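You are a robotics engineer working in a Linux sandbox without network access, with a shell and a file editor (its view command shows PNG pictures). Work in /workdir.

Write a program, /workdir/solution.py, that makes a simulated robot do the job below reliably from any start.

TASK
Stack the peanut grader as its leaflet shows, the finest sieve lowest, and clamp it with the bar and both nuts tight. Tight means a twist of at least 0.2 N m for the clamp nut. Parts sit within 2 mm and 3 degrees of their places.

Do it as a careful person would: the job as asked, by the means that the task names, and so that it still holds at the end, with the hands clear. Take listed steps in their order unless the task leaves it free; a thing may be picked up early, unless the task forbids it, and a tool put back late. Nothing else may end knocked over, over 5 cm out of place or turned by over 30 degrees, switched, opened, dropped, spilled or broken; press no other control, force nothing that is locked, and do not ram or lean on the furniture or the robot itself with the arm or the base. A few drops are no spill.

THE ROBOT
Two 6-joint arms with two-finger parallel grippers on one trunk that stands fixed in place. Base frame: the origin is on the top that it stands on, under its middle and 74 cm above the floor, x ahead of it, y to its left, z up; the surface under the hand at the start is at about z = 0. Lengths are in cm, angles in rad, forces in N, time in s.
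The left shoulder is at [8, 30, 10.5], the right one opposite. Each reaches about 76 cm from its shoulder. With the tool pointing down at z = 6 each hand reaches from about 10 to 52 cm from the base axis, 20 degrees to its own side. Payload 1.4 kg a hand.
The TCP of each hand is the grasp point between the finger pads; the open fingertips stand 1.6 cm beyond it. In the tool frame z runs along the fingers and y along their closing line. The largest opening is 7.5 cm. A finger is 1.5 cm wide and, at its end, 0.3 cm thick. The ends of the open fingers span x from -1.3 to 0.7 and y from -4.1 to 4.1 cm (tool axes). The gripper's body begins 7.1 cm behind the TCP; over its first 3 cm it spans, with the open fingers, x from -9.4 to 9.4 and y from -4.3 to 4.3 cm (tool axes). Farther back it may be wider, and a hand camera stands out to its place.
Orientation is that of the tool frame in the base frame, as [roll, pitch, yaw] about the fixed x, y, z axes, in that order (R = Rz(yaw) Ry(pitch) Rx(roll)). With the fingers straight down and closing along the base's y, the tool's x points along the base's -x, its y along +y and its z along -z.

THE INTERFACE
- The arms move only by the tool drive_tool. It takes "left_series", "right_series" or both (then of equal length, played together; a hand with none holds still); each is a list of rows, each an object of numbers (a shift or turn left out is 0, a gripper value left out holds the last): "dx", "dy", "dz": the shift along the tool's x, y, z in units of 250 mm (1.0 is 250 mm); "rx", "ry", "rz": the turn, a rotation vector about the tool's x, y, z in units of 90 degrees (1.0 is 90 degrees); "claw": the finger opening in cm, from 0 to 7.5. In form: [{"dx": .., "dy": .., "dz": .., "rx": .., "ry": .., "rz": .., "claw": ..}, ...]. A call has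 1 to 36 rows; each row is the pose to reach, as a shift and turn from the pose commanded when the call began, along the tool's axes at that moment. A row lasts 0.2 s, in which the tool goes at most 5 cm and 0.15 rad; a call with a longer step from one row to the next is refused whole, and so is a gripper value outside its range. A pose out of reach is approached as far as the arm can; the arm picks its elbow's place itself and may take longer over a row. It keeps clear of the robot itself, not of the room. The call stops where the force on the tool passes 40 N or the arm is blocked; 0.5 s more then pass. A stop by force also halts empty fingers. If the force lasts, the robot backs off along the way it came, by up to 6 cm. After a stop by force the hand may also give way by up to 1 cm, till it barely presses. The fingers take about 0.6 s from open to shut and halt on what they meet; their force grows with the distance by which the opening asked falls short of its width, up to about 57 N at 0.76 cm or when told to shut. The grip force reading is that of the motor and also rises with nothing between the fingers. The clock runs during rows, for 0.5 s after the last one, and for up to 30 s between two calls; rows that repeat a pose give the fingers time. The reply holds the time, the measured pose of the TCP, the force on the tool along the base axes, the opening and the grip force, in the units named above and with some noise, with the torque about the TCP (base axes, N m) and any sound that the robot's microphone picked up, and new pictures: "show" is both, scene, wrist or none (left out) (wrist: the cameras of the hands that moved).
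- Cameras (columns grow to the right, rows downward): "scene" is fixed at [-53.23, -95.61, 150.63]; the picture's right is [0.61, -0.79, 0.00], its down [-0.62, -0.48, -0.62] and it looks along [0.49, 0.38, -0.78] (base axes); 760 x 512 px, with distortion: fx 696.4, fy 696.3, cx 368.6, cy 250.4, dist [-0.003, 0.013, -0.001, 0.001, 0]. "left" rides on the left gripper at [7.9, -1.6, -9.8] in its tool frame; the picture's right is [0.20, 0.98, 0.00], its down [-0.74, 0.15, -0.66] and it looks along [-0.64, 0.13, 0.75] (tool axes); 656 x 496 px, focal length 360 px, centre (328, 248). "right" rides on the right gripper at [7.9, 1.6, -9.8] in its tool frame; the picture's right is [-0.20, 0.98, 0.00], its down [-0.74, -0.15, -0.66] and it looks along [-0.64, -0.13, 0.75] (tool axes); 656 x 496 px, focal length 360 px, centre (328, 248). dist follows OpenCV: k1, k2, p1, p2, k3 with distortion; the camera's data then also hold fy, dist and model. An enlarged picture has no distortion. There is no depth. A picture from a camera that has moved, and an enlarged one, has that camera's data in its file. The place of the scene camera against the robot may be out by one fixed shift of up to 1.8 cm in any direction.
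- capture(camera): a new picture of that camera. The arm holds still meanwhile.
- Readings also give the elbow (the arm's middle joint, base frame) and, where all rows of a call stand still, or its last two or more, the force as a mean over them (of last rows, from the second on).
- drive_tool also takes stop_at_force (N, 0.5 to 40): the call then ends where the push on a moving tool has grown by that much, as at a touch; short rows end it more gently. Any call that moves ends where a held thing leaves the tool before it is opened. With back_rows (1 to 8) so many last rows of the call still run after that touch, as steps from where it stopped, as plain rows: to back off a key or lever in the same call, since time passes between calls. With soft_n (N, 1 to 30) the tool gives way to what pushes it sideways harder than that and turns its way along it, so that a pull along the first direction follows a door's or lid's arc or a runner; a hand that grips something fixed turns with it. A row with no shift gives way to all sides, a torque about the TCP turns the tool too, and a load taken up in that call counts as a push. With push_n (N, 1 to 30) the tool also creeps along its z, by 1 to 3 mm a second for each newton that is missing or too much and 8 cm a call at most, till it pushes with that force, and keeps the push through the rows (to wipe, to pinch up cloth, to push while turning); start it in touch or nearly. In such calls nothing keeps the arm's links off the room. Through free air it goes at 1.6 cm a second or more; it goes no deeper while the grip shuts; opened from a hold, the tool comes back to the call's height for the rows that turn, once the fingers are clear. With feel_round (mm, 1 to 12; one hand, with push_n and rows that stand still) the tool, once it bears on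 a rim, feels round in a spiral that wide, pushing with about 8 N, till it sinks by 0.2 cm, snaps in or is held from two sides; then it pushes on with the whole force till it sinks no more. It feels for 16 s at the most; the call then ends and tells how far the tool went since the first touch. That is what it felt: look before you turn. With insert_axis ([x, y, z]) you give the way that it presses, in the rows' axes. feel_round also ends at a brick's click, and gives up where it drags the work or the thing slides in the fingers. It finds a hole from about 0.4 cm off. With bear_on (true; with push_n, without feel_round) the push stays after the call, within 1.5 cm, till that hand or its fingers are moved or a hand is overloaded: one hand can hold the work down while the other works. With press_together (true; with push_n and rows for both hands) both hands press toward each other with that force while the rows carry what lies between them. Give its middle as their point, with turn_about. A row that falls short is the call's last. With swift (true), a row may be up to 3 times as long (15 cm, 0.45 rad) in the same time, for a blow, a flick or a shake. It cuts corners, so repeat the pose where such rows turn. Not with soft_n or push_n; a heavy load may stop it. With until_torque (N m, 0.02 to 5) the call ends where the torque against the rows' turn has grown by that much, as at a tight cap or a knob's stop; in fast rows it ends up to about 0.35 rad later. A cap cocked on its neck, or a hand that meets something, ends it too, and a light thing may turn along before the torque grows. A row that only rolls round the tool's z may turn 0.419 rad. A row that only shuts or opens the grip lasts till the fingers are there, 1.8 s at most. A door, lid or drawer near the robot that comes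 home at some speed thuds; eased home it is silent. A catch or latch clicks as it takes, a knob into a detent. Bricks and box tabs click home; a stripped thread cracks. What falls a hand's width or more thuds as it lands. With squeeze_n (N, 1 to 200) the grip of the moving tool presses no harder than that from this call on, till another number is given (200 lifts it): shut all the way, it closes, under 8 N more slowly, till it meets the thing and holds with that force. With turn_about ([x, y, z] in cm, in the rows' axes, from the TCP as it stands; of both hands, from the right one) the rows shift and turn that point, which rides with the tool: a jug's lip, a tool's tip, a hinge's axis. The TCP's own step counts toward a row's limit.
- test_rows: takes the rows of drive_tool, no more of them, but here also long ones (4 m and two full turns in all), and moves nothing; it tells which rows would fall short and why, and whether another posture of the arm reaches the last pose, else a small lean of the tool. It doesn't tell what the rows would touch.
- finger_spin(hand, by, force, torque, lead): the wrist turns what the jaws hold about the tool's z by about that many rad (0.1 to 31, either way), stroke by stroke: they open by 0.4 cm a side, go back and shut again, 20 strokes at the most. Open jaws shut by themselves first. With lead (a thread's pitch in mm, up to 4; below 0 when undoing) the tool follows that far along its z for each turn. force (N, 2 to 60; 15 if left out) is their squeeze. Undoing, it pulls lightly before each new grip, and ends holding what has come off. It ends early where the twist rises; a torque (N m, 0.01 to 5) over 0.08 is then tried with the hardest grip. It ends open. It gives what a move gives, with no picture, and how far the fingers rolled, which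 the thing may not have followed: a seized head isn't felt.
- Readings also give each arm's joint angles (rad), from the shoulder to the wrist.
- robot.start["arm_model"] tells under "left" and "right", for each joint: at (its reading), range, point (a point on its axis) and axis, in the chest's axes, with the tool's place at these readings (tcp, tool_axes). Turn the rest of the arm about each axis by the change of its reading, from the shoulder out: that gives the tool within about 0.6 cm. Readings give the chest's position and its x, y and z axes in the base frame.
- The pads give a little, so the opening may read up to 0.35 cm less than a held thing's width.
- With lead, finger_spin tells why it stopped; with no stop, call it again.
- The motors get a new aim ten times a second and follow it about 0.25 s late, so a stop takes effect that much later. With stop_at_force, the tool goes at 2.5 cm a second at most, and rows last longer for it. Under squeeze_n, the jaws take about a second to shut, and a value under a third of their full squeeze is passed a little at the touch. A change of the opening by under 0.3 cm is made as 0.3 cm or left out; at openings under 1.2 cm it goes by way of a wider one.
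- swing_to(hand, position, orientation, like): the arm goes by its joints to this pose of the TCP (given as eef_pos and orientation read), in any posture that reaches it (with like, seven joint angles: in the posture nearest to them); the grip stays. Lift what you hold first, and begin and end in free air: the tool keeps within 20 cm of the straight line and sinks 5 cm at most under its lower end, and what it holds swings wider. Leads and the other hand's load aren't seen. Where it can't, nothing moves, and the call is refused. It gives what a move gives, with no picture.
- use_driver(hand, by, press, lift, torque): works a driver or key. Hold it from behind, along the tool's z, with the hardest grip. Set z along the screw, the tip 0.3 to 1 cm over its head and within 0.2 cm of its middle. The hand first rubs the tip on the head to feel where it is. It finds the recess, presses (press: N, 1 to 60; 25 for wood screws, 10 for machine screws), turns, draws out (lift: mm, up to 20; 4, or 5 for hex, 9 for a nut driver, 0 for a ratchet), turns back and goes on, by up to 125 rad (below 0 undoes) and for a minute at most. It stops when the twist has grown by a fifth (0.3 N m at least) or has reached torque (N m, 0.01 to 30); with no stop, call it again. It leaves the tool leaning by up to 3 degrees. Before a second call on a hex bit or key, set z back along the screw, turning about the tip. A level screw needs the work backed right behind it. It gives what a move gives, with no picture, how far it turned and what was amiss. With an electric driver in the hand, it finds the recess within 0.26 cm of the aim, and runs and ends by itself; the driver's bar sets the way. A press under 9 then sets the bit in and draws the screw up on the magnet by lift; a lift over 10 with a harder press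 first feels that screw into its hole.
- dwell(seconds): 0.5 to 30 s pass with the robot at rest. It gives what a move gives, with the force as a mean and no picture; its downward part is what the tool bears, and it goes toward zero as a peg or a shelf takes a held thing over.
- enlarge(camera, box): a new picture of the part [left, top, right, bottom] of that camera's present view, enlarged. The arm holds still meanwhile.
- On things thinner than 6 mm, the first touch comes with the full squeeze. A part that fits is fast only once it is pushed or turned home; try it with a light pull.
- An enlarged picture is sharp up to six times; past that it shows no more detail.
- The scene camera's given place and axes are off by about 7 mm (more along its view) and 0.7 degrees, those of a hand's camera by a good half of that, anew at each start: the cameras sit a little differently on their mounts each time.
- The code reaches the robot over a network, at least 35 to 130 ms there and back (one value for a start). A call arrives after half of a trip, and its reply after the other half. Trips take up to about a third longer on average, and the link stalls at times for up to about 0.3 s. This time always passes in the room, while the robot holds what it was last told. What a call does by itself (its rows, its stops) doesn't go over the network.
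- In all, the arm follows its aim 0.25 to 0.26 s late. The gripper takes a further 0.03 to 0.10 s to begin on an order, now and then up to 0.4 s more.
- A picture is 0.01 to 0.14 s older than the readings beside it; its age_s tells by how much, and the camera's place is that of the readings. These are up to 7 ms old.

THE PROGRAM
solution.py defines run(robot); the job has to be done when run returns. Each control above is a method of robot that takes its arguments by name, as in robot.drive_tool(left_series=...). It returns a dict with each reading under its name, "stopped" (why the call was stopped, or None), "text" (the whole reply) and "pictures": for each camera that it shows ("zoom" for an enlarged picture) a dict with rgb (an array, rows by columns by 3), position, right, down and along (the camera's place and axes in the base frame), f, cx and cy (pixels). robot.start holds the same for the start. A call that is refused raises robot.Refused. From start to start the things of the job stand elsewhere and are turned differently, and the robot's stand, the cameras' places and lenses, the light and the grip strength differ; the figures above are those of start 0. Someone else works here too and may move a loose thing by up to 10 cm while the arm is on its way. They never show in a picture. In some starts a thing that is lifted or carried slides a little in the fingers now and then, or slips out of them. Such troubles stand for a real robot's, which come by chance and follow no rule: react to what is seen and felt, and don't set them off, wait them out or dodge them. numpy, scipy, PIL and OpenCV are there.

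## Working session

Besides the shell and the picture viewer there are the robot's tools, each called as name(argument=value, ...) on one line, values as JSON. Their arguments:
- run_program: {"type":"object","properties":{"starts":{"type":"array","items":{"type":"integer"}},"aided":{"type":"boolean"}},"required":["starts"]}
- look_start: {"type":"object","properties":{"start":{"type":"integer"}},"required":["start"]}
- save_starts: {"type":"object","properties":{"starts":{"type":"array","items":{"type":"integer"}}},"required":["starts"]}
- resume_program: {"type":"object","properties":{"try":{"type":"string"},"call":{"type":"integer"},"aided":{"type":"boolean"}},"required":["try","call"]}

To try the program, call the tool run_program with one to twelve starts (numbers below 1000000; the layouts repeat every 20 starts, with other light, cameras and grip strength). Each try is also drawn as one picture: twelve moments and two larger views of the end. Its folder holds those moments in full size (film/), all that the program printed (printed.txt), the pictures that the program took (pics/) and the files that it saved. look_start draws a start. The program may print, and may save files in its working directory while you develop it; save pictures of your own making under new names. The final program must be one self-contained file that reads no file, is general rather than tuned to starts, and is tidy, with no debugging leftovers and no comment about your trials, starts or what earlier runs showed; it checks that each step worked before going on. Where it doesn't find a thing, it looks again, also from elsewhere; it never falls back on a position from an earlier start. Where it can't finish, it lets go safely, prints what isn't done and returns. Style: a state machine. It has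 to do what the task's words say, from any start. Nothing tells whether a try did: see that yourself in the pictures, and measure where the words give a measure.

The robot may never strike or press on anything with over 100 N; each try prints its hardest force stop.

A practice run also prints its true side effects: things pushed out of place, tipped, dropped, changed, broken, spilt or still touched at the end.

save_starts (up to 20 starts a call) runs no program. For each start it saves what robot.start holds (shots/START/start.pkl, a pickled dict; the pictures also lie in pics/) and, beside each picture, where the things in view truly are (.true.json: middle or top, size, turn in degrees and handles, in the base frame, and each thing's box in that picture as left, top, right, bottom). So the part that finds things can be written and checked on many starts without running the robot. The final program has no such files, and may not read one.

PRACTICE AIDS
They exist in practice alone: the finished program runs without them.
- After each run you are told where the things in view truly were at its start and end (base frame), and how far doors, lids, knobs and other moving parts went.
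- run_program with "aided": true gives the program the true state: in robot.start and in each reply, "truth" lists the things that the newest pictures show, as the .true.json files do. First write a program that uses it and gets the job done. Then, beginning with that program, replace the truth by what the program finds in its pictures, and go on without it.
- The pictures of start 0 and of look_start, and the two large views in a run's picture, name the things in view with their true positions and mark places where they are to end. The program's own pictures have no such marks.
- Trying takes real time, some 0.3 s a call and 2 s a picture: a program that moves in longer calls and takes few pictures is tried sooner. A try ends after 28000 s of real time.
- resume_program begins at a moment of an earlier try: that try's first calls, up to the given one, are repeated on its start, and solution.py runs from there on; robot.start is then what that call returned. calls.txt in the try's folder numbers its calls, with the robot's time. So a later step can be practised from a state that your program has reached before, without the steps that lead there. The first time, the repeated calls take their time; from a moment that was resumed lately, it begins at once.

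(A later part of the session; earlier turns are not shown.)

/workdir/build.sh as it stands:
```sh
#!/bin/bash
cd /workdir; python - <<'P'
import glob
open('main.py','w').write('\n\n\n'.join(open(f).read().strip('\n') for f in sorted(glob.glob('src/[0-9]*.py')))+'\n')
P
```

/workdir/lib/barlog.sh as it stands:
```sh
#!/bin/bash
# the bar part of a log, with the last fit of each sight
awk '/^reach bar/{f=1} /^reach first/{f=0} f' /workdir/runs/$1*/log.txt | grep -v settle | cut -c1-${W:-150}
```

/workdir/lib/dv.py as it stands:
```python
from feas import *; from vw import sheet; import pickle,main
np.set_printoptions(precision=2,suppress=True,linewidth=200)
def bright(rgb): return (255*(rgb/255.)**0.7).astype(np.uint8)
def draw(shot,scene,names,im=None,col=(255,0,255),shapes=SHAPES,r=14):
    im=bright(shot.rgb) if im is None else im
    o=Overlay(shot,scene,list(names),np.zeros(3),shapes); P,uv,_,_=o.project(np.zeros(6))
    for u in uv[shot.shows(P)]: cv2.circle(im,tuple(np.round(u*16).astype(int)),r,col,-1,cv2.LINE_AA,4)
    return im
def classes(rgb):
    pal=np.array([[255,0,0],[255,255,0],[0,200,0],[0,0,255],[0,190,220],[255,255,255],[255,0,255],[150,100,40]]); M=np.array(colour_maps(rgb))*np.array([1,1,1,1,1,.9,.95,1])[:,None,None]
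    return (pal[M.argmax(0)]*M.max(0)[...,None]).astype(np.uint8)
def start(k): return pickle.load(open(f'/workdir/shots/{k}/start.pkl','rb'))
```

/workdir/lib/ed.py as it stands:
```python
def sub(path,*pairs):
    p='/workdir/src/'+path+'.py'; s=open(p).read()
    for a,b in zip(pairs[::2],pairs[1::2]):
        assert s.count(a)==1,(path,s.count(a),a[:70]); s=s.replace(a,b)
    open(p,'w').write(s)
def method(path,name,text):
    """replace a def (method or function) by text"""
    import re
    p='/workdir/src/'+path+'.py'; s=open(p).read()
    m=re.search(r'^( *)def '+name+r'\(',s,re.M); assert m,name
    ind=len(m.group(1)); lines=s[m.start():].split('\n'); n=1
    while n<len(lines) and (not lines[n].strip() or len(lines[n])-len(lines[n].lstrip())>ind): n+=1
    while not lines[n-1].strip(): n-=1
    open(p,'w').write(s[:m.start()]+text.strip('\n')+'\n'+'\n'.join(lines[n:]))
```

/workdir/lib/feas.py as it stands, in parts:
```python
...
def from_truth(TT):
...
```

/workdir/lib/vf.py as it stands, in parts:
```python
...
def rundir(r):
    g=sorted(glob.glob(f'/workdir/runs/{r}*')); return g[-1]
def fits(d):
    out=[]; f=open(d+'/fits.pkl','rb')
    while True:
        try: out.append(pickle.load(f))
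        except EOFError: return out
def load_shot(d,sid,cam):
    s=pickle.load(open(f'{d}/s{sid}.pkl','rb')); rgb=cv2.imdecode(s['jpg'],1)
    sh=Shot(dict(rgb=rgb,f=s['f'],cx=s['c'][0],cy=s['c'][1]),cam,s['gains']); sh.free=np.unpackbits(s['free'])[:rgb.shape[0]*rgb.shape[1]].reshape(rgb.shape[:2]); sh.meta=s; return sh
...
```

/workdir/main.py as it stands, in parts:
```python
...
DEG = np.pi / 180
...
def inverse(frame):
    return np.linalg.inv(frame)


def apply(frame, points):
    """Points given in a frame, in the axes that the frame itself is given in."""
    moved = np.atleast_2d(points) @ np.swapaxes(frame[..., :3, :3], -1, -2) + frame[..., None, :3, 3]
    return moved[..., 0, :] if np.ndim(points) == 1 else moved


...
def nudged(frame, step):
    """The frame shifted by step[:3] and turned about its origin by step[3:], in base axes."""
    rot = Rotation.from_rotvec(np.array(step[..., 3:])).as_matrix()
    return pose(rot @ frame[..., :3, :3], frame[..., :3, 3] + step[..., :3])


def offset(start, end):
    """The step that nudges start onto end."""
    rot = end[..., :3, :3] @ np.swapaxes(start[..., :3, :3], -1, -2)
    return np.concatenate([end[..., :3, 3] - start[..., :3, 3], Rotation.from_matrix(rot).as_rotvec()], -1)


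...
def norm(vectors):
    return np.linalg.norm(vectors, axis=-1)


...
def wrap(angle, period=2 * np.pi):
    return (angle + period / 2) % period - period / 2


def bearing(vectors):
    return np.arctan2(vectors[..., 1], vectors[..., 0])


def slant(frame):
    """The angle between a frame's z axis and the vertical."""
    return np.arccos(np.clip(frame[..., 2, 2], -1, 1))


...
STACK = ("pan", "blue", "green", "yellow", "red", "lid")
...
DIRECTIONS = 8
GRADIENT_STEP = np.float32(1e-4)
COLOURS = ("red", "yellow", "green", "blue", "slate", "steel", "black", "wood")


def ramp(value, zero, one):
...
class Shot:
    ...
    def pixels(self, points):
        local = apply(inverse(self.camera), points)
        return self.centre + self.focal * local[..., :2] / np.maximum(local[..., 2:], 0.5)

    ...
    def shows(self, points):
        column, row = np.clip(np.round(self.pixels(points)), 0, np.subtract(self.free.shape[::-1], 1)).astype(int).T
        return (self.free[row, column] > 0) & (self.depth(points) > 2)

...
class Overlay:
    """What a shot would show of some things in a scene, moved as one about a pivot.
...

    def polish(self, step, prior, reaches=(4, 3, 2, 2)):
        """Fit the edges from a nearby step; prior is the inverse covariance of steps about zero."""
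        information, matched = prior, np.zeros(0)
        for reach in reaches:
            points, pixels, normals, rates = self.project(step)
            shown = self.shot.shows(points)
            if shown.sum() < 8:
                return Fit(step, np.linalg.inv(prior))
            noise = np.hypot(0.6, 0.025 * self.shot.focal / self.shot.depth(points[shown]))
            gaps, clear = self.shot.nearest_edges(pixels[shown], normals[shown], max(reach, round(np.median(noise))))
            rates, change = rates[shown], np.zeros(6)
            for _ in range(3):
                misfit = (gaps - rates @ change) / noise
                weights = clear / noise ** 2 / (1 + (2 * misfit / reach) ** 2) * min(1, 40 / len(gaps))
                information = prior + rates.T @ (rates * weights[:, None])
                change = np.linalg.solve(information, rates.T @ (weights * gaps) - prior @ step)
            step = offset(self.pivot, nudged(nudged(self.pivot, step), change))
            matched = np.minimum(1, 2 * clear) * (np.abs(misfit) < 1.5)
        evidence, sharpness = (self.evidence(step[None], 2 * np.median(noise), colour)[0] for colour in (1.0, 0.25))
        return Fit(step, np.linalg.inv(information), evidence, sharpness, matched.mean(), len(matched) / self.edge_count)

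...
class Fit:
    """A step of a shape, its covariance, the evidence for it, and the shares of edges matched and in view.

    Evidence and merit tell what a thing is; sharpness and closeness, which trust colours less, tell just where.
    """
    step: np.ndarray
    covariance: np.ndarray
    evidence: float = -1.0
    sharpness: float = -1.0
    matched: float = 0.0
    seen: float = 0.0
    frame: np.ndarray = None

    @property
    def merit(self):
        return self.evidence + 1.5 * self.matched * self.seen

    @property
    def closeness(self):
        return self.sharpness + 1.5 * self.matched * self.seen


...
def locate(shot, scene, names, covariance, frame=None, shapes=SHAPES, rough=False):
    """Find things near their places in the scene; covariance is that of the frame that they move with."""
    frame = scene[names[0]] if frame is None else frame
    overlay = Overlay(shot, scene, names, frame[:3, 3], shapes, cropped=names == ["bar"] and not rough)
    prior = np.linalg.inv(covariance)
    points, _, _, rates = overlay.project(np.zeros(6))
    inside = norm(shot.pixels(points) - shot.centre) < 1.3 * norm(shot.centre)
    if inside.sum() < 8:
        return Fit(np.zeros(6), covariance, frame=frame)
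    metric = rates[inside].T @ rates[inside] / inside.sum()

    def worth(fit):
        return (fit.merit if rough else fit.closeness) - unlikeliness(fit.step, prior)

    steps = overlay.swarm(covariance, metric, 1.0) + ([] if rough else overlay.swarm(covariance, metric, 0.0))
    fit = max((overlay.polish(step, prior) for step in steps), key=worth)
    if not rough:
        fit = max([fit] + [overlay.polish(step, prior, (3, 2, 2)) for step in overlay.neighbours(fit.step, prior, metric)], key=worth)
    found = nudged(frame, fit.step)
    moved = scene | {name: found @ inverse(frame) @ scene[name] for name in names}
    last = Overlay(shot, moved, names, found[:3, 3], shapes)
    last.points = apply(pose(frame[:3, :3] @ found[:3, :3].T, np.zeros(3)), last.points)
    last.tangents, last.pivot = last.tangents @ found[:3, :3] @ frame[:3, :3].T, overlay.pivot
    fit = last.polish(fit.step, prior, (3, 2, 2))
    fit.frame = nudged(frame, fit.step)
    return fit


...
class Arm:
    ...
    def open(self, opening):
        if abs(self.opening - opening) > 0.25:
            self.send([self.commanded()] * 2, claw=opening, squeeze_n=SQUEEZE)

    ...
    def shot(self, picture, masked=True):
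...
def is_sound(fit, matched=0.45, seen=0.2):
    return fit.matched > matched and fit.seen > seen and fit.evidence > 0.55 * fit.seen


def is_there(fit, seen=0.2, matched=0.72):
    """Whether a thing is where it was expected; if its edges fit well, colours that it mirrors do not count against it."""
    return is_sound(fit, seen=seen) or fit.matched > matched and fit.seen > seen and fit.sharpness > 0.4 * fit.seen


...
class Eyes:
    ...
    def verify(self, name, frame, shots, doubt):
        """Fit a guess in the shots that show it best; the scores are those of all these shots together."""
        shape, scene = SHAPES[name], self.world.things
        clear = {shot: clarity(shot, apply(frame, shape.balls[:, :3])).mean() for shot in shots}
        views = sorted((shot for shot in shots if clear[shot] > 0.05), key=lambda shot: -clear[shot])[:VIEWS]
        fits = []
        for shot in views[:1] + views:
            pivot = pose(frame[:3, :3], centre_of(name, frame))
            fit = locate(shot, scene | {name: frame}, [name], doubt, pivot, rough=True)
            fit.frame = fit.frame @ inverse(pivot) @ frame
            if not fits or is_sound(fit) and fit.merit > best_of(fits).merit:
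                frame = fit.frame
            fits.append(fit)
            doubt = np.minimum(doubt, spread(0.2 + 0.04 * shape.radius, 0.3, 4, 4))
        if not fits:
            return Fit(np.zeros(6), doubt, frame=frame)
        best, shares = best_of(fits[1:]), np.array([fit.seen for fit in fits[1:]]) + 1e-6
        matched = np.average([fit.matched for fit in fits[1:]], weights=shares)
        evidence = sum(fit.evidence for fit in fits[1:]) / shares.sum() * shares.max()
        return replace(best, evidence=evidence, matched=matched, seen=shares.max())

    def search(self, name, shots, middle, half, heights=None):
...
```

```bash
cd /workdir; export OMP_NUM_THREADS=1 OPENBLAS_NUM_THREADS=1; cat > lib/colstat2.py <<'P'
import sys,glob,pickle; sys.path.insert(0,'/workdir/lib')
from vf import *
from feas import from_truth
import multiprocessing as mp
def one(d):
    try: F=fits(d)
    except: return []
    out=[]; seen=set(); sh=None; cur=None
    for i,(sid,cam,scene,names,cov,frame,shapes,fit) in sorted(enumerate(F),key=lambda x:x[1][0]):
        if len(names)>1 or names[0] not in STACK[:-1] or fit.matched<.45 or fit.seen<.2: continue
        if sid!=cur:
            s=pickle.load(open(f'{d}/s{sid}.pkl','rb')); cur=sid; L=from_truth(s['truth']) if s['truth'] else {}; sh=None
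        n=names[0]; piv=scene[n] if frame is None else frame; T=fit.frame@inverse(piv)@scene[n]
        near=[(norm(L[k][:3,3]-T[:3,3]),k) for k in STACK if k in L]
        if not near or min(near)[0]>1.8 or slant(T)>.6 or (sid,min(near)[1]) in seen: continue
        k=min(near)[1]; seen.add((sid,k)); sh=sh or load_shot(d,sid,cam); sh.camera=cam
        o=Overlay(sh,scene|{n:T},[n],np.zeros(3)); P=o.points[(o.layers>=DIRECTIONS)&(o.weights>0)]; P=P[sh.shows(P)]
        if len(P)<1: continue
        c,r=sh.pixels(P).round().astype(int).T; px=(sh.rgb[r,c]*sh.gains).astype(np.float32)
        load=s['extra'] and s['extra']['load']
        out.append((k,'scene' if s['hand']=='scene' else 'hand' if load and load[0]==n else 'free',px,d[-11:],i))
    return out
if __name__=='__main__':
    with mp.Pool(2) as p: R=sum(p.map(one,sorted(glob.glob('/workdir/runs/03[7-9]*')+glob.glob('/workdir/runs/04*'))),[])
    pickle.dump(R,open('/workdir/view/col.pkl','wb'))
    for k in STACK[:-1]:
      for kind in('free','hand','scene'):
        X=[r for r in R if r[0]==k and r[1]==kind and len(r[2])>=8]
        h=np.array([cv2.cvtColor(np.median(r[2],0)[None,None]/255,cv2.COLOR_RGB2HSV)[0,0] for r in X]); h[:,0]=wrap(h[:,0]-120,360)+120
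        q=[0,1,5,50,95,99,100]; print(k,kind,len(X),'hue',np.percentile(h[:,0],q).round(),'sat',np.percentile(h[:,1],q).round(2))
P
time python lib/colstat2.py
```

```text
pan free 174 hue [-50. -44. -36.  31. 267. 296. 299.] sat [0.01 0.01 0.03 0.14 0.37 0.47 0.51]
pan hand 167 hue [-55. -24.   1.  33. 242. 290. 293.] sat [0.   0.01 0.04 0.2  0.33 0.4  0.42]
pan scene 13 hue [-52. -51. -49.  10.  38.  46.  48.] sat [0.03 0.04 0.04 0.14 0.38 0.39 0.39]
blue free 144 hue [214. 215. 218. 222. 229. 233. 238.] sat [0.21 0.28 0.44 0.64 0.76 0.79 0.81]
blue hand 168 hue [213. 215. 219. 225. 230. 234. 243.] sat [0.32 0.33 0.4  0.55 0.71 0.75 0.75]
blue scene 28 hue [219. 219. 220. 224. 228. 229. 229.] sat [0.53 0.53 0.54 0.61 0.71 0.72 0.73]
green free 172 hue [ 89.  93.  95. 111. 122. 124. 126.] sat [0.38 0.42 0.45 0.51 0.56 0.57 0.58]
green hand 179 hue [ 95.  97.  98. 111. 125. 131. 133.] sat [0.41 0.42 0.44 0.5  0.56 0.58 0.6 ]
green scene 44 hue [ 77.  77.  78.  96. 126. 128. 129.] sat [0.44 0.44 0.46 0.5  0.58 0.58 0.59]
yellow free 181 hue [36. 37. 39. 43. 46. 48. 50.] sat [0.6  0.65 0.75 0.85 0.9  0.92 0.92]
yellow hand 191 hue [39. 39. 41. 43. 48. 49. 51.] sat [0.7  0.74 0.78 0.85 0.89 0.92 0.92]
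yellow scene 82 hue [35. 35. 37. 43. 47. 77. 92.] sat [0.06 0.07 0.69 0.83 0.91 0.92 0.92]
red free 190 hue [ 0.  0.  1.  5.  9. 12. 13.] sat [0.6  0.64 0.72 0.81 0.86 0.89 0.93]
red hand 175 hue [-2. -1.  0.  2.  6.  7.  7.] sat [0.69 0.7  0.74 0.8  0.85 0.87 0.88]
red scene 93 hue [ 2.  3.  4.  6. 10. 11. 11.] sat [0.74 0.74 0.77 0.83 0.87 0.89 0.89]
real	0m14.142s
user	0m21.491s
sys	0m3.394s
```

```bash
cd /workdir; export OMP_NUM_THREADS=1 OPENBLAS_NUM_THREADS=1; PYTHONPATH=lib python - <<'P'
from ed import *
sub('50_vision',
'''COLOURS = ("red", "yellow", "green", "blue", "slate", "steel", "black", "wood")
''','''COLOURS = ("red", "yellow", "green", "blue", "slate", "steel", "black", "wood")
TINTS = {"pan": (35, 0.15), "blue": (223, 0.55), "green": (110, 0.5), "yellow": (44, 0.85), "red": (4, 0.8)}
''',
'''    def polish(self, step, prior, reaches=(4, 3, 2, 2)):
''','''    def is_other_ring(self, name, step):
        """Whether the wall's hue and saturation are nearer to those of another ring than to those of the one named."""
        points = apply(nudged(self.pivot, step), self.points[(self.layers >= DIRECTIONS) & (self.weights > 0)])
        column, row = self.shot.pixels(points[self.shot.shows(points)]).round().astype(int).T
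        if name not in TINTS or len(row) < 6:
            return False
        rgb = np.median(self.shot.rgb[row, column], axis=0) * self.shot.gains / 255
        hue, saturation, _ = cv2.cvtColor(np.float32([[rgb]]), cv2.COLOR_RGB2HSV)[0, 0]
        apart = {ring: abs(tint[1] * np.exp(1j * (tint[0] - hue) * DEG) - saturation) for ring, tint in TINTS.items()}
        return apart[name] > min(apart.values()) + 0.1

    def polish(self, step, prior, reaches=(4, 3, 2, 2)):
''',
'''    seen: float = 0.0
    frame: np.ndarray = None
''','''    seen: float = 0.0
    frame: np.ndarray = None
    mistaken: bool = False
''',
'''    fit.frame = nudged(frame, fit.step)
    return fit
''','''    fit.frame, fit.mistaken = nudged(frame, fit.step), last.is_other_ring(names[0], fit.step)
    return fit
''')
sub('70_eyes',
'''    return fit.matched > matched and fit.seen > seen and fit.evidence > 0.55 * fit.seen
''','''    return fit.matched > matched and fit.seen > seen and fit.evidence > 0.55 * fit.seen and not fit.mistaken
''',
'''    return is_sound(fit, seen=seen) or fit.matched > matched and fit.seen > seen and fit.sharpness > 0.4 * fit.seen
''','''    is_sharp = fit.matched > matched and fit.seen > seen and fit.sharpness > 0.4 * fit.seen
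    return is_sound(fit, seen=seen) or is_sharp and not fit.mistaken
''',
'''        return replace(best, evidence=evidence, matched=matched, seen=shares.max())
''','''        mistaken = np.average([fit.mistaken for fit in fits[1:]], weights=shares) > 0.4
        return replace(best, evidence=evidence, matched=matched, seen=shares.max(), mistaken=mistaken)
''')
P
./build.sh; python - <<'P'
import sys; sys.path.insert(0,'/workdir/lib')
from dev import *
R=pickle.load(open('/workdir/view/col.pkl','rb'))
from collections import Counter
c=Counter()
for k,kind,px,d,i in R:
    if len(px)<6: continue
    hue,sat,_=cv2.cvtColor(np.float32([[np.median(px,0)/255]]),cv2.COLOR_RGB2HSV)[0,0]
    ap={r:abs(t[1]*np.exp(1j*(t[0]-hue)*DEG)-sat) for r,t in TINTS.items()}
    ok=tuple(r for r in ap if ap[r]<=min(ap.values())+.1); c[k,ok]+=1
    if k not in ok: print(k,kind,d,i,len(px),hue,sat)
for k in sorted(c): print(k,c[k])
P
W=150 lib/barlog.sh 040_start70 | grep -v '^        fit' | sed -E 's/ F \[[^]]*\]//' | head -120
```

```text
lid free /037_start0 121 32 63.474968 0.16280949
yellow scene /037_start0 341 13 72.87529 0.06922172
yellow scene /037_start0 422 13 72.485016 0.06680649
yellow scene /037_start0 457 13 37.163254 0.2294019
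lid free 037_start14 129 33 19.884228 0.26015428
lid free 037_start15 192 29 29.588995 0.16522382
lid free 037_start16 196 13 167.3826 0.062560916
lid free 037_start16 238 34 40.912857 0.17829984
lid free /038_start0 120 33 33.04639 0.13493027
yellow scene /038_start0 428 11 92.04565 0.06449212
lid free 038_start15 116 18 101.43032 0.053832583
lid free /038_start3 131 33 26.127445 0.23062962
lid free 039_start63 160 34 28.741953 0.19974396
lid free 039_start68 119 35 25.979647 0.29193467
lid free 040_start60 148 24 72.682884 0.11975381
lid free 040_start60 146 32 41.11018 0.2526852
lid free 040_start86 165 34 16.123089 0.24058083
lid free 040_start86 114 13 70.34827 0.11174918
lid free 040_start86 796 25 34.714554 0.33661136
('blue', ('blue',)) 341
('blue', ('pan', 'blue')) 2
('green', ('green',)) 396
('green', ('pan', 'green')) 1
('green', ('pan', 'green', 'yellow')) 1
('lid', ('pan',)) 15
('pan', ('pan',)) 349
('pan', ('pan', 'blue')) 1
('pan', ('pan', 'yellow')) 3
('pan', ('pan', 'yellow', 'red')) 1
('red', ('red',)) 458
('yellow', ('pan',)) 4
('yellow', ('yellow',)) 450
reach bar [323] t=650 cpu=75 real=936
    plan bar left lean 40 side -1.0 pick -37 place [-44.62  40.  ] final False goal [43.78  0.95 19.15] slant 0
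grasp bar [326] t=660 cpu=76 real=945
    shut [331] 2.31
carry bar [333] t=669 cpu=76 real=959
    sight [335] [ 0.04 -0.19 -2.53] [ 0.22  0.06 -0.5 ] load [-1.53  0.02  3.79] TRUE [-0.43 -0.26 20.45] tilt 0
align bar [335] t=675 cpu=77 real=967
    sight [336] [ 0.05 -0.19 -2.5 ] [ 0.19  0.04 -0.48] load [-1.53  0.02  3.79] TRUE [-0.43 -0.26 20.45] tilt 0
    sight [340] [-0.06 -0.08 -0.37] [-0.13 -0.03  0.05] load [-1.53  0.02  3.78] TRUE [-0.22 -0.18 18.35] tilt 0
lower bar [340] t=682 cpu=77 real=977
    sight [342] [-0.18  0.04 -0.01] [ 0.37  0.91 -0.16] load [-1.53  0.02  3.77] TRUE [-0.1   0.01 17.95] tilt 0
    relax [342] twist -0.05 grip 57.7
release bar [343] t=686 cpu=78 real=989
reach bar [346] t=690 cpu=78 real=994
    plan bar left lean 70 side -1.0 pick -45 place [-84.69  70.  ] final True goal [43.76  0.89 19.2 ] slant 0
reach bar [349] t=703 cpu=79 real=1006
    plan bar left lean 70 side -1.0 pick -42 place [-84.69  70.  ] final True goal [43.76  0.89 19.2 ] slant 0
grasp bar [352] t=716 cpu=80 real=1019
    shut [356] 0.0
  TROUBLE the fingers missed the bar
recover bar [356] t=724 cpu=80 real=1031
reach bar [358] t=727 cpu=80 real=1039
    plan bar left lean 70 side -1.0 pick -42 place [-84.69  70.  ] final True goal [43.76  0.89 19.2 ] slant 0
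grasp bar [361] t=740 cpu=81 real=1051
    shut [365] 0.0
  TROUBLE the fingers missed the bar
recover bar [365] t=747 cpu=81 real=1058
find bar [367] t=751 cpu=81 real=1060
reach bar [375] t=785 cpu=86 real=1091
    plan bar left lean 45 side -1.0 pick -47 place [-14.69  45.  ] final False goal [43.76  0.92 19.15] slant 0
grasp bar [378] t=802 cpu=87 real=1103
    shut [382] 2.31
carry bar [384] t=811 cpu=87 real=1116
    sight [386] [-0.14 -0.11 -2.57] [ 0.05 -0.02  0.02] load [-1.19  0.01  3.99] TRUE [-0.2   0.02 20.45] tilt 0
align bar [386] t=814 cpu=88 real=1121
    sight [387] [-0.1 -0.1 -2.6] [-0.07  0.03  0.01] load [-1.17  0.02  3.97] TRUE [-0.2   0.02 20.45] tilt 0
    sight [394] [ 0.    0.13 -0.56] [0.71 0.3  0.8 ] load [-1.24 -0.04  3.96] TRUE [-0.02 -0.2  18.45] tilt 0
lower bar [394] t=825 cpu=89 real=1136
    sight [396] [-0.34  0.1  -0.01] [ 0.47  0.52 -0.46] load [-1.2  -0.    3.98] TRUE [ 0.01  0.1  17.95] tilt 0
    relax [396] twist -0.14 grip 56.7
release bar [397] t=829 cpu=89 real=1149
reach bar [400] t=833 cpu=89 real=1155
    plan bar right lean 70 side -1.0 pick -14 place [95.67 70.  ] final True goal [43.73  0.87 19.2 ] slant 0
grasp bar [404] t=848 cpu=90 real=1166
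    shut [408] 2.33
carry bar [410] t=858 cpu=90 real=1180
    sight [412] [-2.27 -0.58 -4.19] [ 0.57  0.81 -0.57] load [-0.47 -0.09  4.23] TRUE [ 0.24  2.29 22.05] tilt 0
align bar [412] t=865 cpu=91 real=1189
    sight [413] [-2.29 -0.57 -4.22] [ 0.49  0.61 -0.58] load [-0.47 -0.09  4.25] TRUE [ 0.24  2.29 22.05] tilt 0
    sight [420] [-2.53 -0.29 -3.95] [-0.08  0.03 -0.05] load [-0.47 -0.09  4.25] TRUE [ 0.57  2.55 21.85] tilt 0
thread bar [420] t=875 cpu=92 real=1204
    sight [428] [-0.16  0.06 -3.21] [ 0.56 -1.05  0.21] load [-0.45 -0.09  4.35] TRUE [ 0.72  0.13 21.15] tilt 0
    sight [435] [-0.05  0.08 -2.74] [-0.18 -0.41  0.08] load [-0.44 -0.06  4.31] TRUE [ 0.7  -0.07 20.65] tilt 0
    sight [437] [-0.09  0.07 -2.47] [-0.56  1.06  0.23] load [-0.45 -0.06  4.29] TRUE [ 0.71  0.03 20.35] tilt 0
    sight [439] [ 0.   -0.23 -2.5 ] [-0.91  0.7   0.24] load [-0.49 -0.07  4.27] TRUE [ 0.39 -0.14 20.35] tilt 0
    sight [441] [ 0.05 -0.17 -2.47] [-0.61  0.48 -0.25] load [-0.47 -0.07  4.26] TRUE [ 0.39 -0.14 20.35] tilt 0
    sight [443] [ 0.09 -0.15 -2.47] [-0.77  1.5  -0.63] load [-0.46 -0.07  4.25] TRUE [ 0.38 -0.24 20.35] tilt 0
    sight [445] [-0.03  0.21 -2.5 ] [-0.95  1.6  -0.54] load [-0.48 -0.07  4.25] TRUE [ 0.7  -0.07 20.35] tilt 0
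    sight [447] [-0.02  0.21 -2.43] [-0.43  0.18  0.11] load [-0.43 -0.06  4.28] TRUE [ 0.8  -0.08 20.35] tilt 0
    sight [449] [-0.2   0.11 -2.49] [-0.97  0.89  0.11] load [-0.47 -0.06  4.26] TRUE [ 0.71  0.03 20.35] tilt 0
    sight [451] [-0.26  0.09 -2.54] [-1.31  0.79  0.56] load [-0.47 -0.06  4.25] TRUE [ 0.42  0.16 20.35] tilt 0
    sight [453] [-0.02 -0.59 -2.28] [-0.54  0.01 -0.26] load [-0.45 -0.05  4.25] TRUE [-0.1   0.01 20.15] tilt 0
align bar [454] t=930 cpu=99 real=1353
    sight [455] [ 0.02 -0.66 -3.81] [-1.27  1.33 -0.62] load [-0.45 -0.06  4.25] TRUE [-0.1   0.01 21.65] tilt 0
    sight [462] [-2.39 -0.42 -3.68] [ 0.61 -0.71 -0.25] load [-0.46 -0.07  4.26] TRUE [ 0.35  2.38 21.55] tilt 0
thread bar [462] t=941 cpu=100 real=1368
    sight [470] [-0.04  0.24 -3.46] [-0.04 -0.09  0.16] load [-0.46 -0.06  4.25] TRUE [ 0.7  -0.07 21.25] tilt 0
    sight [473] [-0.09  0.06 -2.59] [-0.03 -0.36  0.37] load [-0.44 -0.04  4.23] TRUE [ 0.51  0.05 20.45] tilt 0
    sight [480] [-0.    0.03 -2.94] [-0.03  0.5  -0.01] load [-0.43 -0.05  4.23] TRUE [ 0.5  -0.05 20.85] tilt 0
    sight [482] [-0.11 -0.22 -2.47] [-0.91  0.75 -0.25] load [-0.44 -0.05  4.23] TRUE [ 0.31  0.07 20.35] tilt 0
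    sight [484] [-0.15 -0.27 -2.47] [-1.11  0.35  0.03] load [-0.44 -0.05  4.23] TRUE [ 0.31  0.07 20.35] tilt 0
    sight [486] [-0.1  -0.27 -2.49] [-1.28  0.91 -0.38] load [-0.44 -0.04  4.23] TRUE [ 0.31  0.07 20.35] tilt 0
    sight [488] [-0.07 -0.24 -2.49] [-1.36  1.52 -0.74] load [-0.44 -0.05  4.23] TRUE [ 0.3  -0.03 20.35] tilt 0
    sight [490] [ 0.09  0.27 -2.44] [-0.69  0.93 -0.61] load [-0.43 -0.05  4.22] TRUE [ 0.69 -0.17 20.35] tilt 0
    sight [492] [-0.09  0.11 -2.5 ] [-1.45  0.35 -0.18] load [-0.43 -0.05  4.23] TRUE [ 0.6  -0.06 20.35] tilt 0
    sight [494] [-0.09  0.07 -2.5 ] [-1.06 -0.79 -0.27] load [-0.43 -0.04  4.24] TRUE [ 0.6  -0.06 20.35] tilt 0
    sight [496] [-0.01 -0.22 -2.48] [-1.28  1.69 -0.02] load [-0.43 -0.05  4.24] TRUE [ 0.29 -0.13 20.35] tilt 0
    sight [498] [ 0.01 -0.53 -2.28] [-0.59  0.31  0.23] load [-0.41 -0.04  4.23] TRUE [-0.01 -0.1  20.15] tilt 0
align bar [499] t=1000 cpu=107 real=1522
    sight [500] [ 0.01 -0.49 -3.53] [-0.92  0.95 -0.22] load [-0.42 -0.04  4.22] TRUE [-0.1   0.01 21.35] tilt 0
    sight [507] [-2.38 -0.54 -3.61] [ 0.19 -0.68 -0.37] load [-0.42 -0.06  4.22] TRUE [ 0.15  2.4  21.45] tilt 0
    sight [510] [-2.52 -0.57 -3.89] [ 0.36  0.74 -0.1 ] load [-0.43 -0.06  4.22] TRUE [ 0.27  2.59 21.75] tilt 0
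thread bar [510] t=1014 cpu=108 real=1541
    sight [518] [-0.13  0.27 -3.4 ] [-0.46 -0.77  0.38] load [-0.4  -0.03  4.21] TRUE [ 0.71  0.03 21.25] tilt 0
    sight [525] [-0.08  0.17 -2.88] [0.   0.39 0.19] load [-0.4  -0.04  4.21] TRUE [ 0.6  -0.06 20.75] tilt 0
    sight [529] [ 0.03  0.   -2.92] [0.04 0.17 0.04] load [-0.38 -0.04  4.2 ] TRUE [ 0.39 -0.14 20.85] tilt 0
    sight [531] [-0.11 -0.17 -2.39] [-0.72  0.81 -0.08] load [-0.38 -0.04  4.19] TRUE [ 0.3  -0.03 20.25] tilt 0
    sight [533] [-0.12 -0.19 -2.4 ] [-0.73  0.64 -0.04] load [-0.38 -0.03  4.18] TRUE [ 0.31  0.07 20.25] tilt 0
    sight [535] [-0.09 -0.2  -2.39] [-0.71  1.1  -0.3 ] load [-0.38 -0.03  4.18] TRUE [ 0.3  -0.03 20.25] tilt 0
    sight [537] [-0.05 -0.17 -2.4 ] [-0.87  1.69 -0.7 ] load [-0.38 -0.03  4.19] TRUE [ 0.3  -0.03 20.35] tilt 0
    sight [539] [ 0.12  0.36 -2.42] [-1.12  1.31 -0.84] load [-0.38 -0.03  4.19] TRUE [ 0.77 -0.28 20.35] tilt 0
    sight [541] [-0.08  0.38 -2.38] [-0.66  0.35  0.08] load [-0.36 -0.02  4.17] TRUE [ 0.8  -0.08 20.25] tilt 0
    sight [543] [-0.2   0.19 -2.37] [-0.33  0.67  0.11] load [-0.37 -0.03  4.17] TRUE [ 0.61  0.04 20.25] tilt 0
    sight [545] [-0.15 -0.27 -2.4 ] [-0.78  0.25  0.17] load [-0.37 -0.02  4.17] TRUE [ 0.21  0.08 20.25] tilt 0
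    sight [547] [-0.02 -0.65 -2.3 ] [-0.17 -0.4  -0.23] load [-0.45 -0.03  4.28] TRUE [-0.1   0.01 20.15] tilt 0
feel_for_studs bar [547] t=1070 cpu=115 real=1693
    sight [548] [ 0.01 -0.61 -2.25] [ 0.06 -1.26 -0.23] load [-0.39 -0.01  4.27] TRUE [-0.1   0.01 20.15] tilt 0
    relax [548] twist 0.03 grip 57.1
      [550 drive_tool] None the right tool went since the first touch: [0.01, 0.0, -0.12]
    felt [550] t=1092
    sight [552] [-0.34 -1.36 -1.06] [-2.74  1.23 -0.03] load [-1.07 -0.57  4.68] TRUE [-0.1   0.01 17.95] tilt 0
align bar [553] t=1096 cpu=116 real=1784
    sight [554] [-0.04 -0.74 -2.65] [ 2.13  2.56 -0.71] load [-0.12 -0.14  4.48] TRUE [-0.    0.   20.45] tilt 0
    sight [561] [-2.46 -0.49 -3.91] [-0.57 -0.42  0.49] load [-0.1  -0.12  4.35] TRUE [ 0.55  2.36 21.65] tilt 0
thread bar [561] t=1107 cpu=117 real=1801
    sight [569] [-0.14  0.44 -3.19] [ 0.52  0.09 -0.42] load [ 0.08 -0.09  4.29] TRUE [ 0.91  0.01 21.15] tilt 0
    sight [576] [-0.11  0.04 -2.79] [-0.58 -0.19  1.14] load [-0.02 -0.09  4.23] TRUE [ 0.6  -0.06 20.65] tilt 0
    sight [583] [ 0.    0.03 -2.56] [ 0.07 -0.91 -0.69] load [-0.01 -0.09  4.23] TRUE [ 0.59 -0.16 20.45] tilt 0
    sight [585] [-0.07  0.02 -2.45] [-0.8   1.07 -0.06] load [-0.   -0.08  4.23] TRUE [ 0.6  -0.06 20.35] tilt 0
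    sight [587] [-0.3  -0.22 -2.37] [0.19 1.13 0.22] load [ 0.1  -0.09  4.26] TRUE [ 0.42  0.16 20.35] tilt 0
    sight [589] [ 0.17 -0.2  -2.57] [-1.83  0.73 -0.78] load [ 0.   -0.08  4.23] TRUE [ 0.28 -0.23 20.45] tilt 0
    sight [591] [ 0.21 -0.07 -2.5 ] [-1.14  0.96 -0.91] load [-0.   -0.08  4.23] TRUE [ 0.47 -0.35 20.35] tilt 0
    sight [593] [ 0.2   0.43 -2.45] [-0.6   0.82 -0.64] load [-0.01 -0.08  4.22] TRUE [ 0.86 -0.39 20.35] tilt 0
    sight [595] [-0.19  0.17 -2.58] [-1.16  0.29 -0.15] load [-0.04 -0.09  4.25] TRUE [ 0.71  0.03 20.35] tilt 0
    sight [597] [-0.19  0.12 -2.59] [-1.3   1.14 -0.19] load [-0.04 -0.08  4.26] TRUE [ 0.71  0.03 20.35] tilt 0
    sight [599] [-0.35 -0.27 -2.58] [-1.12  0.75  0.14] load [-0.03 -0.08  4.26] TRUE [ 0.43  0.26 20.45] tilt 0
    sight [601] [-0.08 -0.53 -2.48] [-0.41  0.94 -0.51] load [ 0.08 -0.07  4.27] TRUE [-0.    0.   20.35] tilt 0
feel_for_studs bar [601] t=1167 cpu=122 real=1986
    sight [602] [-0.07 -0.53 -2.17] [ 1.81  1.3  -0.54] load [ 0.38 -0.06  4.32] TRUE [-0.    0.   20.35] tilt 0
    relax [602] twist 0.07 grip 56.9
```

```bash
cd /workdir; awk '/^release bar \[343\]/{f=1} /^find bar/{f=0} f' runs/040_start70/log.txt | grep -v nut | cut -c1-150; cat > lib/barerr.py <<'P'
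"""barerr.py RUN: the free bar's fits against the truth, relative to the true stand/lid"""
import sys; sys.path.insert(0,'/workdir/lib')
from vf import *
from feas import from_truth
for run in sys.argv[1:]:
  d=rundir(run); F=fits(d); print(run)
  for i,(sid,cam,scene,names,cov,frame,shapes,fit) in enumerate(F):
    if names!=['bar'] or frame is not None or scene['bar'][2,3]<15: continue
    s=pickle.load(open(f'{d}/s{sid}.pkl','rb')); L=from_truth(s['truth'])
    if 'bar' not in L: continue
    e=offset(L['bar'],fit.frame); eye=apply(inverse(L['bar']),cam[:3,3])
    print(i,sid,s['call'],s['hand'],f'm {fit.matched:.2f} seen {fit.seen:.2f} err',e[:3],f'yaw {wrap(bearing(fit.frame[:3,0])-bearing(L["bar"][:3,0]),np.pi)/DEG:.1f} slant {slant(fit.frame)/DEG:.1f} eye',eye,'standerr',scene['stand'][:2,3]-L['stand'][:2,3] if 'stand' in L else '')
P
python lib/barerr.py 040_start70 040_start60 040_start78 040_start87
```

```text
release bar [343] t=686 cpu=78 real=989
        fit 694 s135 bar ev 1.43 cl 2.59 m 0.95 seen 0.99 step [-0.05  0.04 -0.06] [0.21 0.53 0.08]
reach bar [346] t=690 cpu=78 real=994
    plan bar left lean 70 side -1.0 pick -45 place [-84.69  70.  ] final True goal [43.76  0.89 19.2 ] slant 0
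        fit 695 s136 bar ev 0.29 cl 0.67 m 0.83 seen 0.39 step [-0.07  0.1   0.13] [-0.01 -0.15  0.12]
        fit 696 s136 bar ev 0.47 cl 0.76 m 0.71 seen 0.44 step [-1.26  0.63  0.95] [2.27 4.47 2.87]
reach bar [349] t=703 cpu=79 real=1006
    plan bar left lean 70 side -1.0 pick -42 place [-84.69  70.  ] final True goal [43.76  0.89 19.2 ] slant 0
        fit 699 s137 bar ev 0.69 cl 1.08 m 0.90 seen 0.37 step [ 0.23 -0.06 -0.31] [-0.62 -3.34 -1.01]
        fit 700 s137 bar ev 0.69 cl 1.07 m 0.84 seen 0.40 step [ 1.06 -0.9  -0.15] [ 1.37 -1.15 -0.39]
grasp bar [352] t=716 cpu=80 real=1019
        settle 0 calls [-0.02  0.08 -0.03] -> [-0.02  0.08 -0.03] [ 0.19  0.11 -0.05]
        fit 703 s138 bar ev 0.89 cl 1.18 m 0.66 seen 0.51 step [ 0.33 -0.03 -0.33] [-0.32 -1.9  -0.08]
    shut [356] 0.0
  TROUBLE the fingers missed the bar
recover bar [356] t=724 cpu=80 real=1031
reach bar [358] t=727 cpu=80 real=1039
    plan bar left lean 70 side -1.0 pick -42 place [-84.69  70.  ] final True goal [43.76  0.89 19.2 ] slant 0
        fit 704 s139 bar ev 0.78 cl 1.07 m 0.74 seen 0.41 step [-0.24 -0.03  0.35] [ 0.91  1.36 -0.7 ]
grasp bar [361] t=740 cpu=81 real=1051
        settle 0 calls [-0.01  0.07 -0.23] -> [-0.01  0.07 -0.23] [0.28 0.46 0.06]
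        fit 707 s140 bar ev 0.87 cl 1.15 m 0.69 seen 0.50 step [ 0.28  0.19 -0.27] [-1.24  1.    0.6 ]
    shut [365] 0.0
  TROUBLE the fingers missed the bar
recover bar [365] t=747 cpu=81 real=1058
040_start70
694 135 346 left m 0.95 seen 0.99 err [-0.07 -0.03 -0.23] yaw -0.8 slant 0.1 eye [-16.82  -1.1    7.04] standerr [-0.14  0.09]
695 136 349 left m 0.83 seen 0.39 err [-0.14  0.07 -0.09] yaw -0.6 slant 0.3 eye [-17.02  -1.17   5.71] standerr [-0.14  0.09]
696 136 349 left m 0.71 seen 0.44 err [-1.33  0.6   0.72] yaw 2.1 slant 5.0 eye [-17.02  -1.17   5.71] standerr [-0.14  0.09]
699 137 352 left m 0.90 seen 0.37 err [-1.1   0.54  0.42] yaw 1.2 slant 2.0 eye [-18.43  -2.34   8.15] standerr [-0.14  0.09]
700 137 352 left m 0.84 seen 0.40 err [-0.27 -0.3   0.57] yaw 1.8 slant 4.9 eye [-18.43  -2.34   8.15] standerr [-0.14  0.09]
703 138 354 left m 0.66 seen 0.51 err [ 0.06 -0.33  0.24] yaw 1.8 slant 3.6 eye [-16.99  -2.22   6.16] standerr [-0.14  0.09]
704 139 361 left m 0.74 seen 0.41 err [-0.28 -0.47  0.59] yaw 3.1 slant 5.0 eye [-16.8   -2.86   7.04] standerr [-0.14  0.09]
707 140 363 left m 0.69 seen 0.50 err [-0.01 -0.28  0.32] yaw 3.6 slant 4.7 eye [-16.83  -2.66   6.28] standerr [-0.14  0.09]
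820 146 378 left m 0.96 seen 0.79 err [-0.04 -0.15 -0.21] yaw -0.8 slant 0.9 eye [-17.18  -1.05   8.27] standerr [-0.14  0.09]
823 147 380 left m 0.96 seen 0.95 err [ 0.02 -0.03 -0.12] yaw -0.5 slant 0.4 eye [-17.17  -1.09   6.7 ] standerr [-0.14  0.09]
838 153 400 left m 0.91 seen 0.99 err [ 0.    0.03 -0.19] yaw -0.7 slant 0.1 eye [-17.21  -1.03   6.16] standerr [-0.17  0.07]
839 154 404 right m 0.85 seen 0.36 err [-0.02  0.04 -0.09] yaw -0.8 slant 0.1 eye [-16.18   1.43   5.57] standerr [-0.17  0.07]
840 154 404 right m 0.85 seen 0.36 err [-0.04  0.05 -0.08] yaw -0.8 slant 0.1 eye [-16.18   1.43   5.57] standerr [-0.17  0.07]
843 155 406 right m 0.74 seen 0.51 err [-0.19  0.04  0.02] yaw -1.2 slant 0.3 eye [-16.08   1.58   4.04] standerr [-0.17  0.07]
1195 236 681 right m 0.90 seen 0.33 err [ 0.06  0.49 -0.03] yaw -0.4 slant 0.4 eye [-15.68   1.47   5.79] standerr [-0.13  0.11]
1196 236 681 right m 0.85 seen 0.35 err [0.47 1.15 0.23] yaw -0.7 slant 2.2 eye [-15.68   1.47   5.79] standerr [-0.13  0.11]
1199 237 684 right m 0.77 seen 0.49 err [ 0.71  1.12 -0.12] yaw -0.9 slant 3.2 eye [-14.79   1.97   4.85] standerr [-0.13  0.11]
040_start60
625 112 282 right m 0.88 seen 0.77 err [ 1.17  0.51 -0.01] yaw 0.3 slant 0.5 eye [13.35 -2.5   6.26] standerr [1.24 0.36]
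626 113 286 left m 0.86 seen 0.39 err [1.42 0.36 0.18] yaw 0.4 slant 0.8 eye [15.05  0.71  5.82] standerr [1.24 0.36]
627 113 286 left m 0.88 seen 0.39 err [ 2.   -0.14  0.15] yaw 1.4 slant 1.6 eye [15.05  0.71  5.82] standerr [1.24 0.36]
630 114 289 left m 0.87 seen 0.56 err [1.52 0.52 0.36] yaw 1.0 slant 0.6 eye [14.64  0.77  4.07] standerr [1.24 0.36]
684 130 344 left m 0.81 seen 0.90 err [ 1.44  0.16 -0.  ] yaw -0.1 slant 0.8 eye [25.63 15.55  9.04] standerr [1.46 0.3 ]
040_start78
658 115 285 right m 0.86 seen 0.55 err [ 0.16 -0.13 -0.15] yaw 0.3 slant 0.7 eye [ 9.6  -1.43  5.5 ] standerr [0.05 0.03]
659 116 289 left m 0.82 seen 0.36 err [ 0.39 -0.1  -0.19] yaw 0.7 slant 0.1 eye [15.73  2.39  5.5 ] standerr [0.05 0.03]
660 116 289 left m 0.86 seen 0.36 err [ 0.29 -0.07 -0.14] yaw 0.8 slant 0.8 eye [15.73  2.39  5.5 ] standerr [0.05 0.03]
663 117 292 left m 0.92 seen 0.61 err [ 0.44  0.28 -0.08] yaw 1.3 slant 0.4 eye [15.79  2.41  3.94] standerr [0.05 0.03]
732 135 344 left m 0.75 seen 0.90 err [ 0.38  0.01 -0.15] yaw 0.4 slant 0.5 eye [22.02 16.79  9.56] standerr [0.31 0.08]
040_start87
630 123 319 right m 0.91 seen 0.92 err [ 0.94 -1.6  -0.15] yaw -2.7 slant 0.3 eye [-15.11   0.7    5.53] standerr [ 0.77 -1.66]
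737 129 329 right m 0.80 seen 0.33 err [ 1.01 -1.59 -0.15] yaw -3.1 slant 0.6 eye [-14.58   1.     5.73] standerr [ 0.77 -1.66]
738 129 329 right m 0.82 seen 0.33 err [ 0.81 -1.51 -0.08] yaw -3.5 slant 0.7 eye [-14.58   1.     5.73] standerr [ 0.77 -1.66]
741 130 331 right m 0.88 seen 0.51 err [ 0.9  -1.61 -0.09] yaw -2.8 slant 0.3 eye [-14.77   1.09   4.23] standerr [ 0.77 -1.66]
899 164 433 right m 0.82 seen 0.86 err [ 0.83 -1.34 -0.18] yaw -1.7 slant 0.3 eye [-19.49  14.1   11.43] standerr [ 0.68 -1.49]
```

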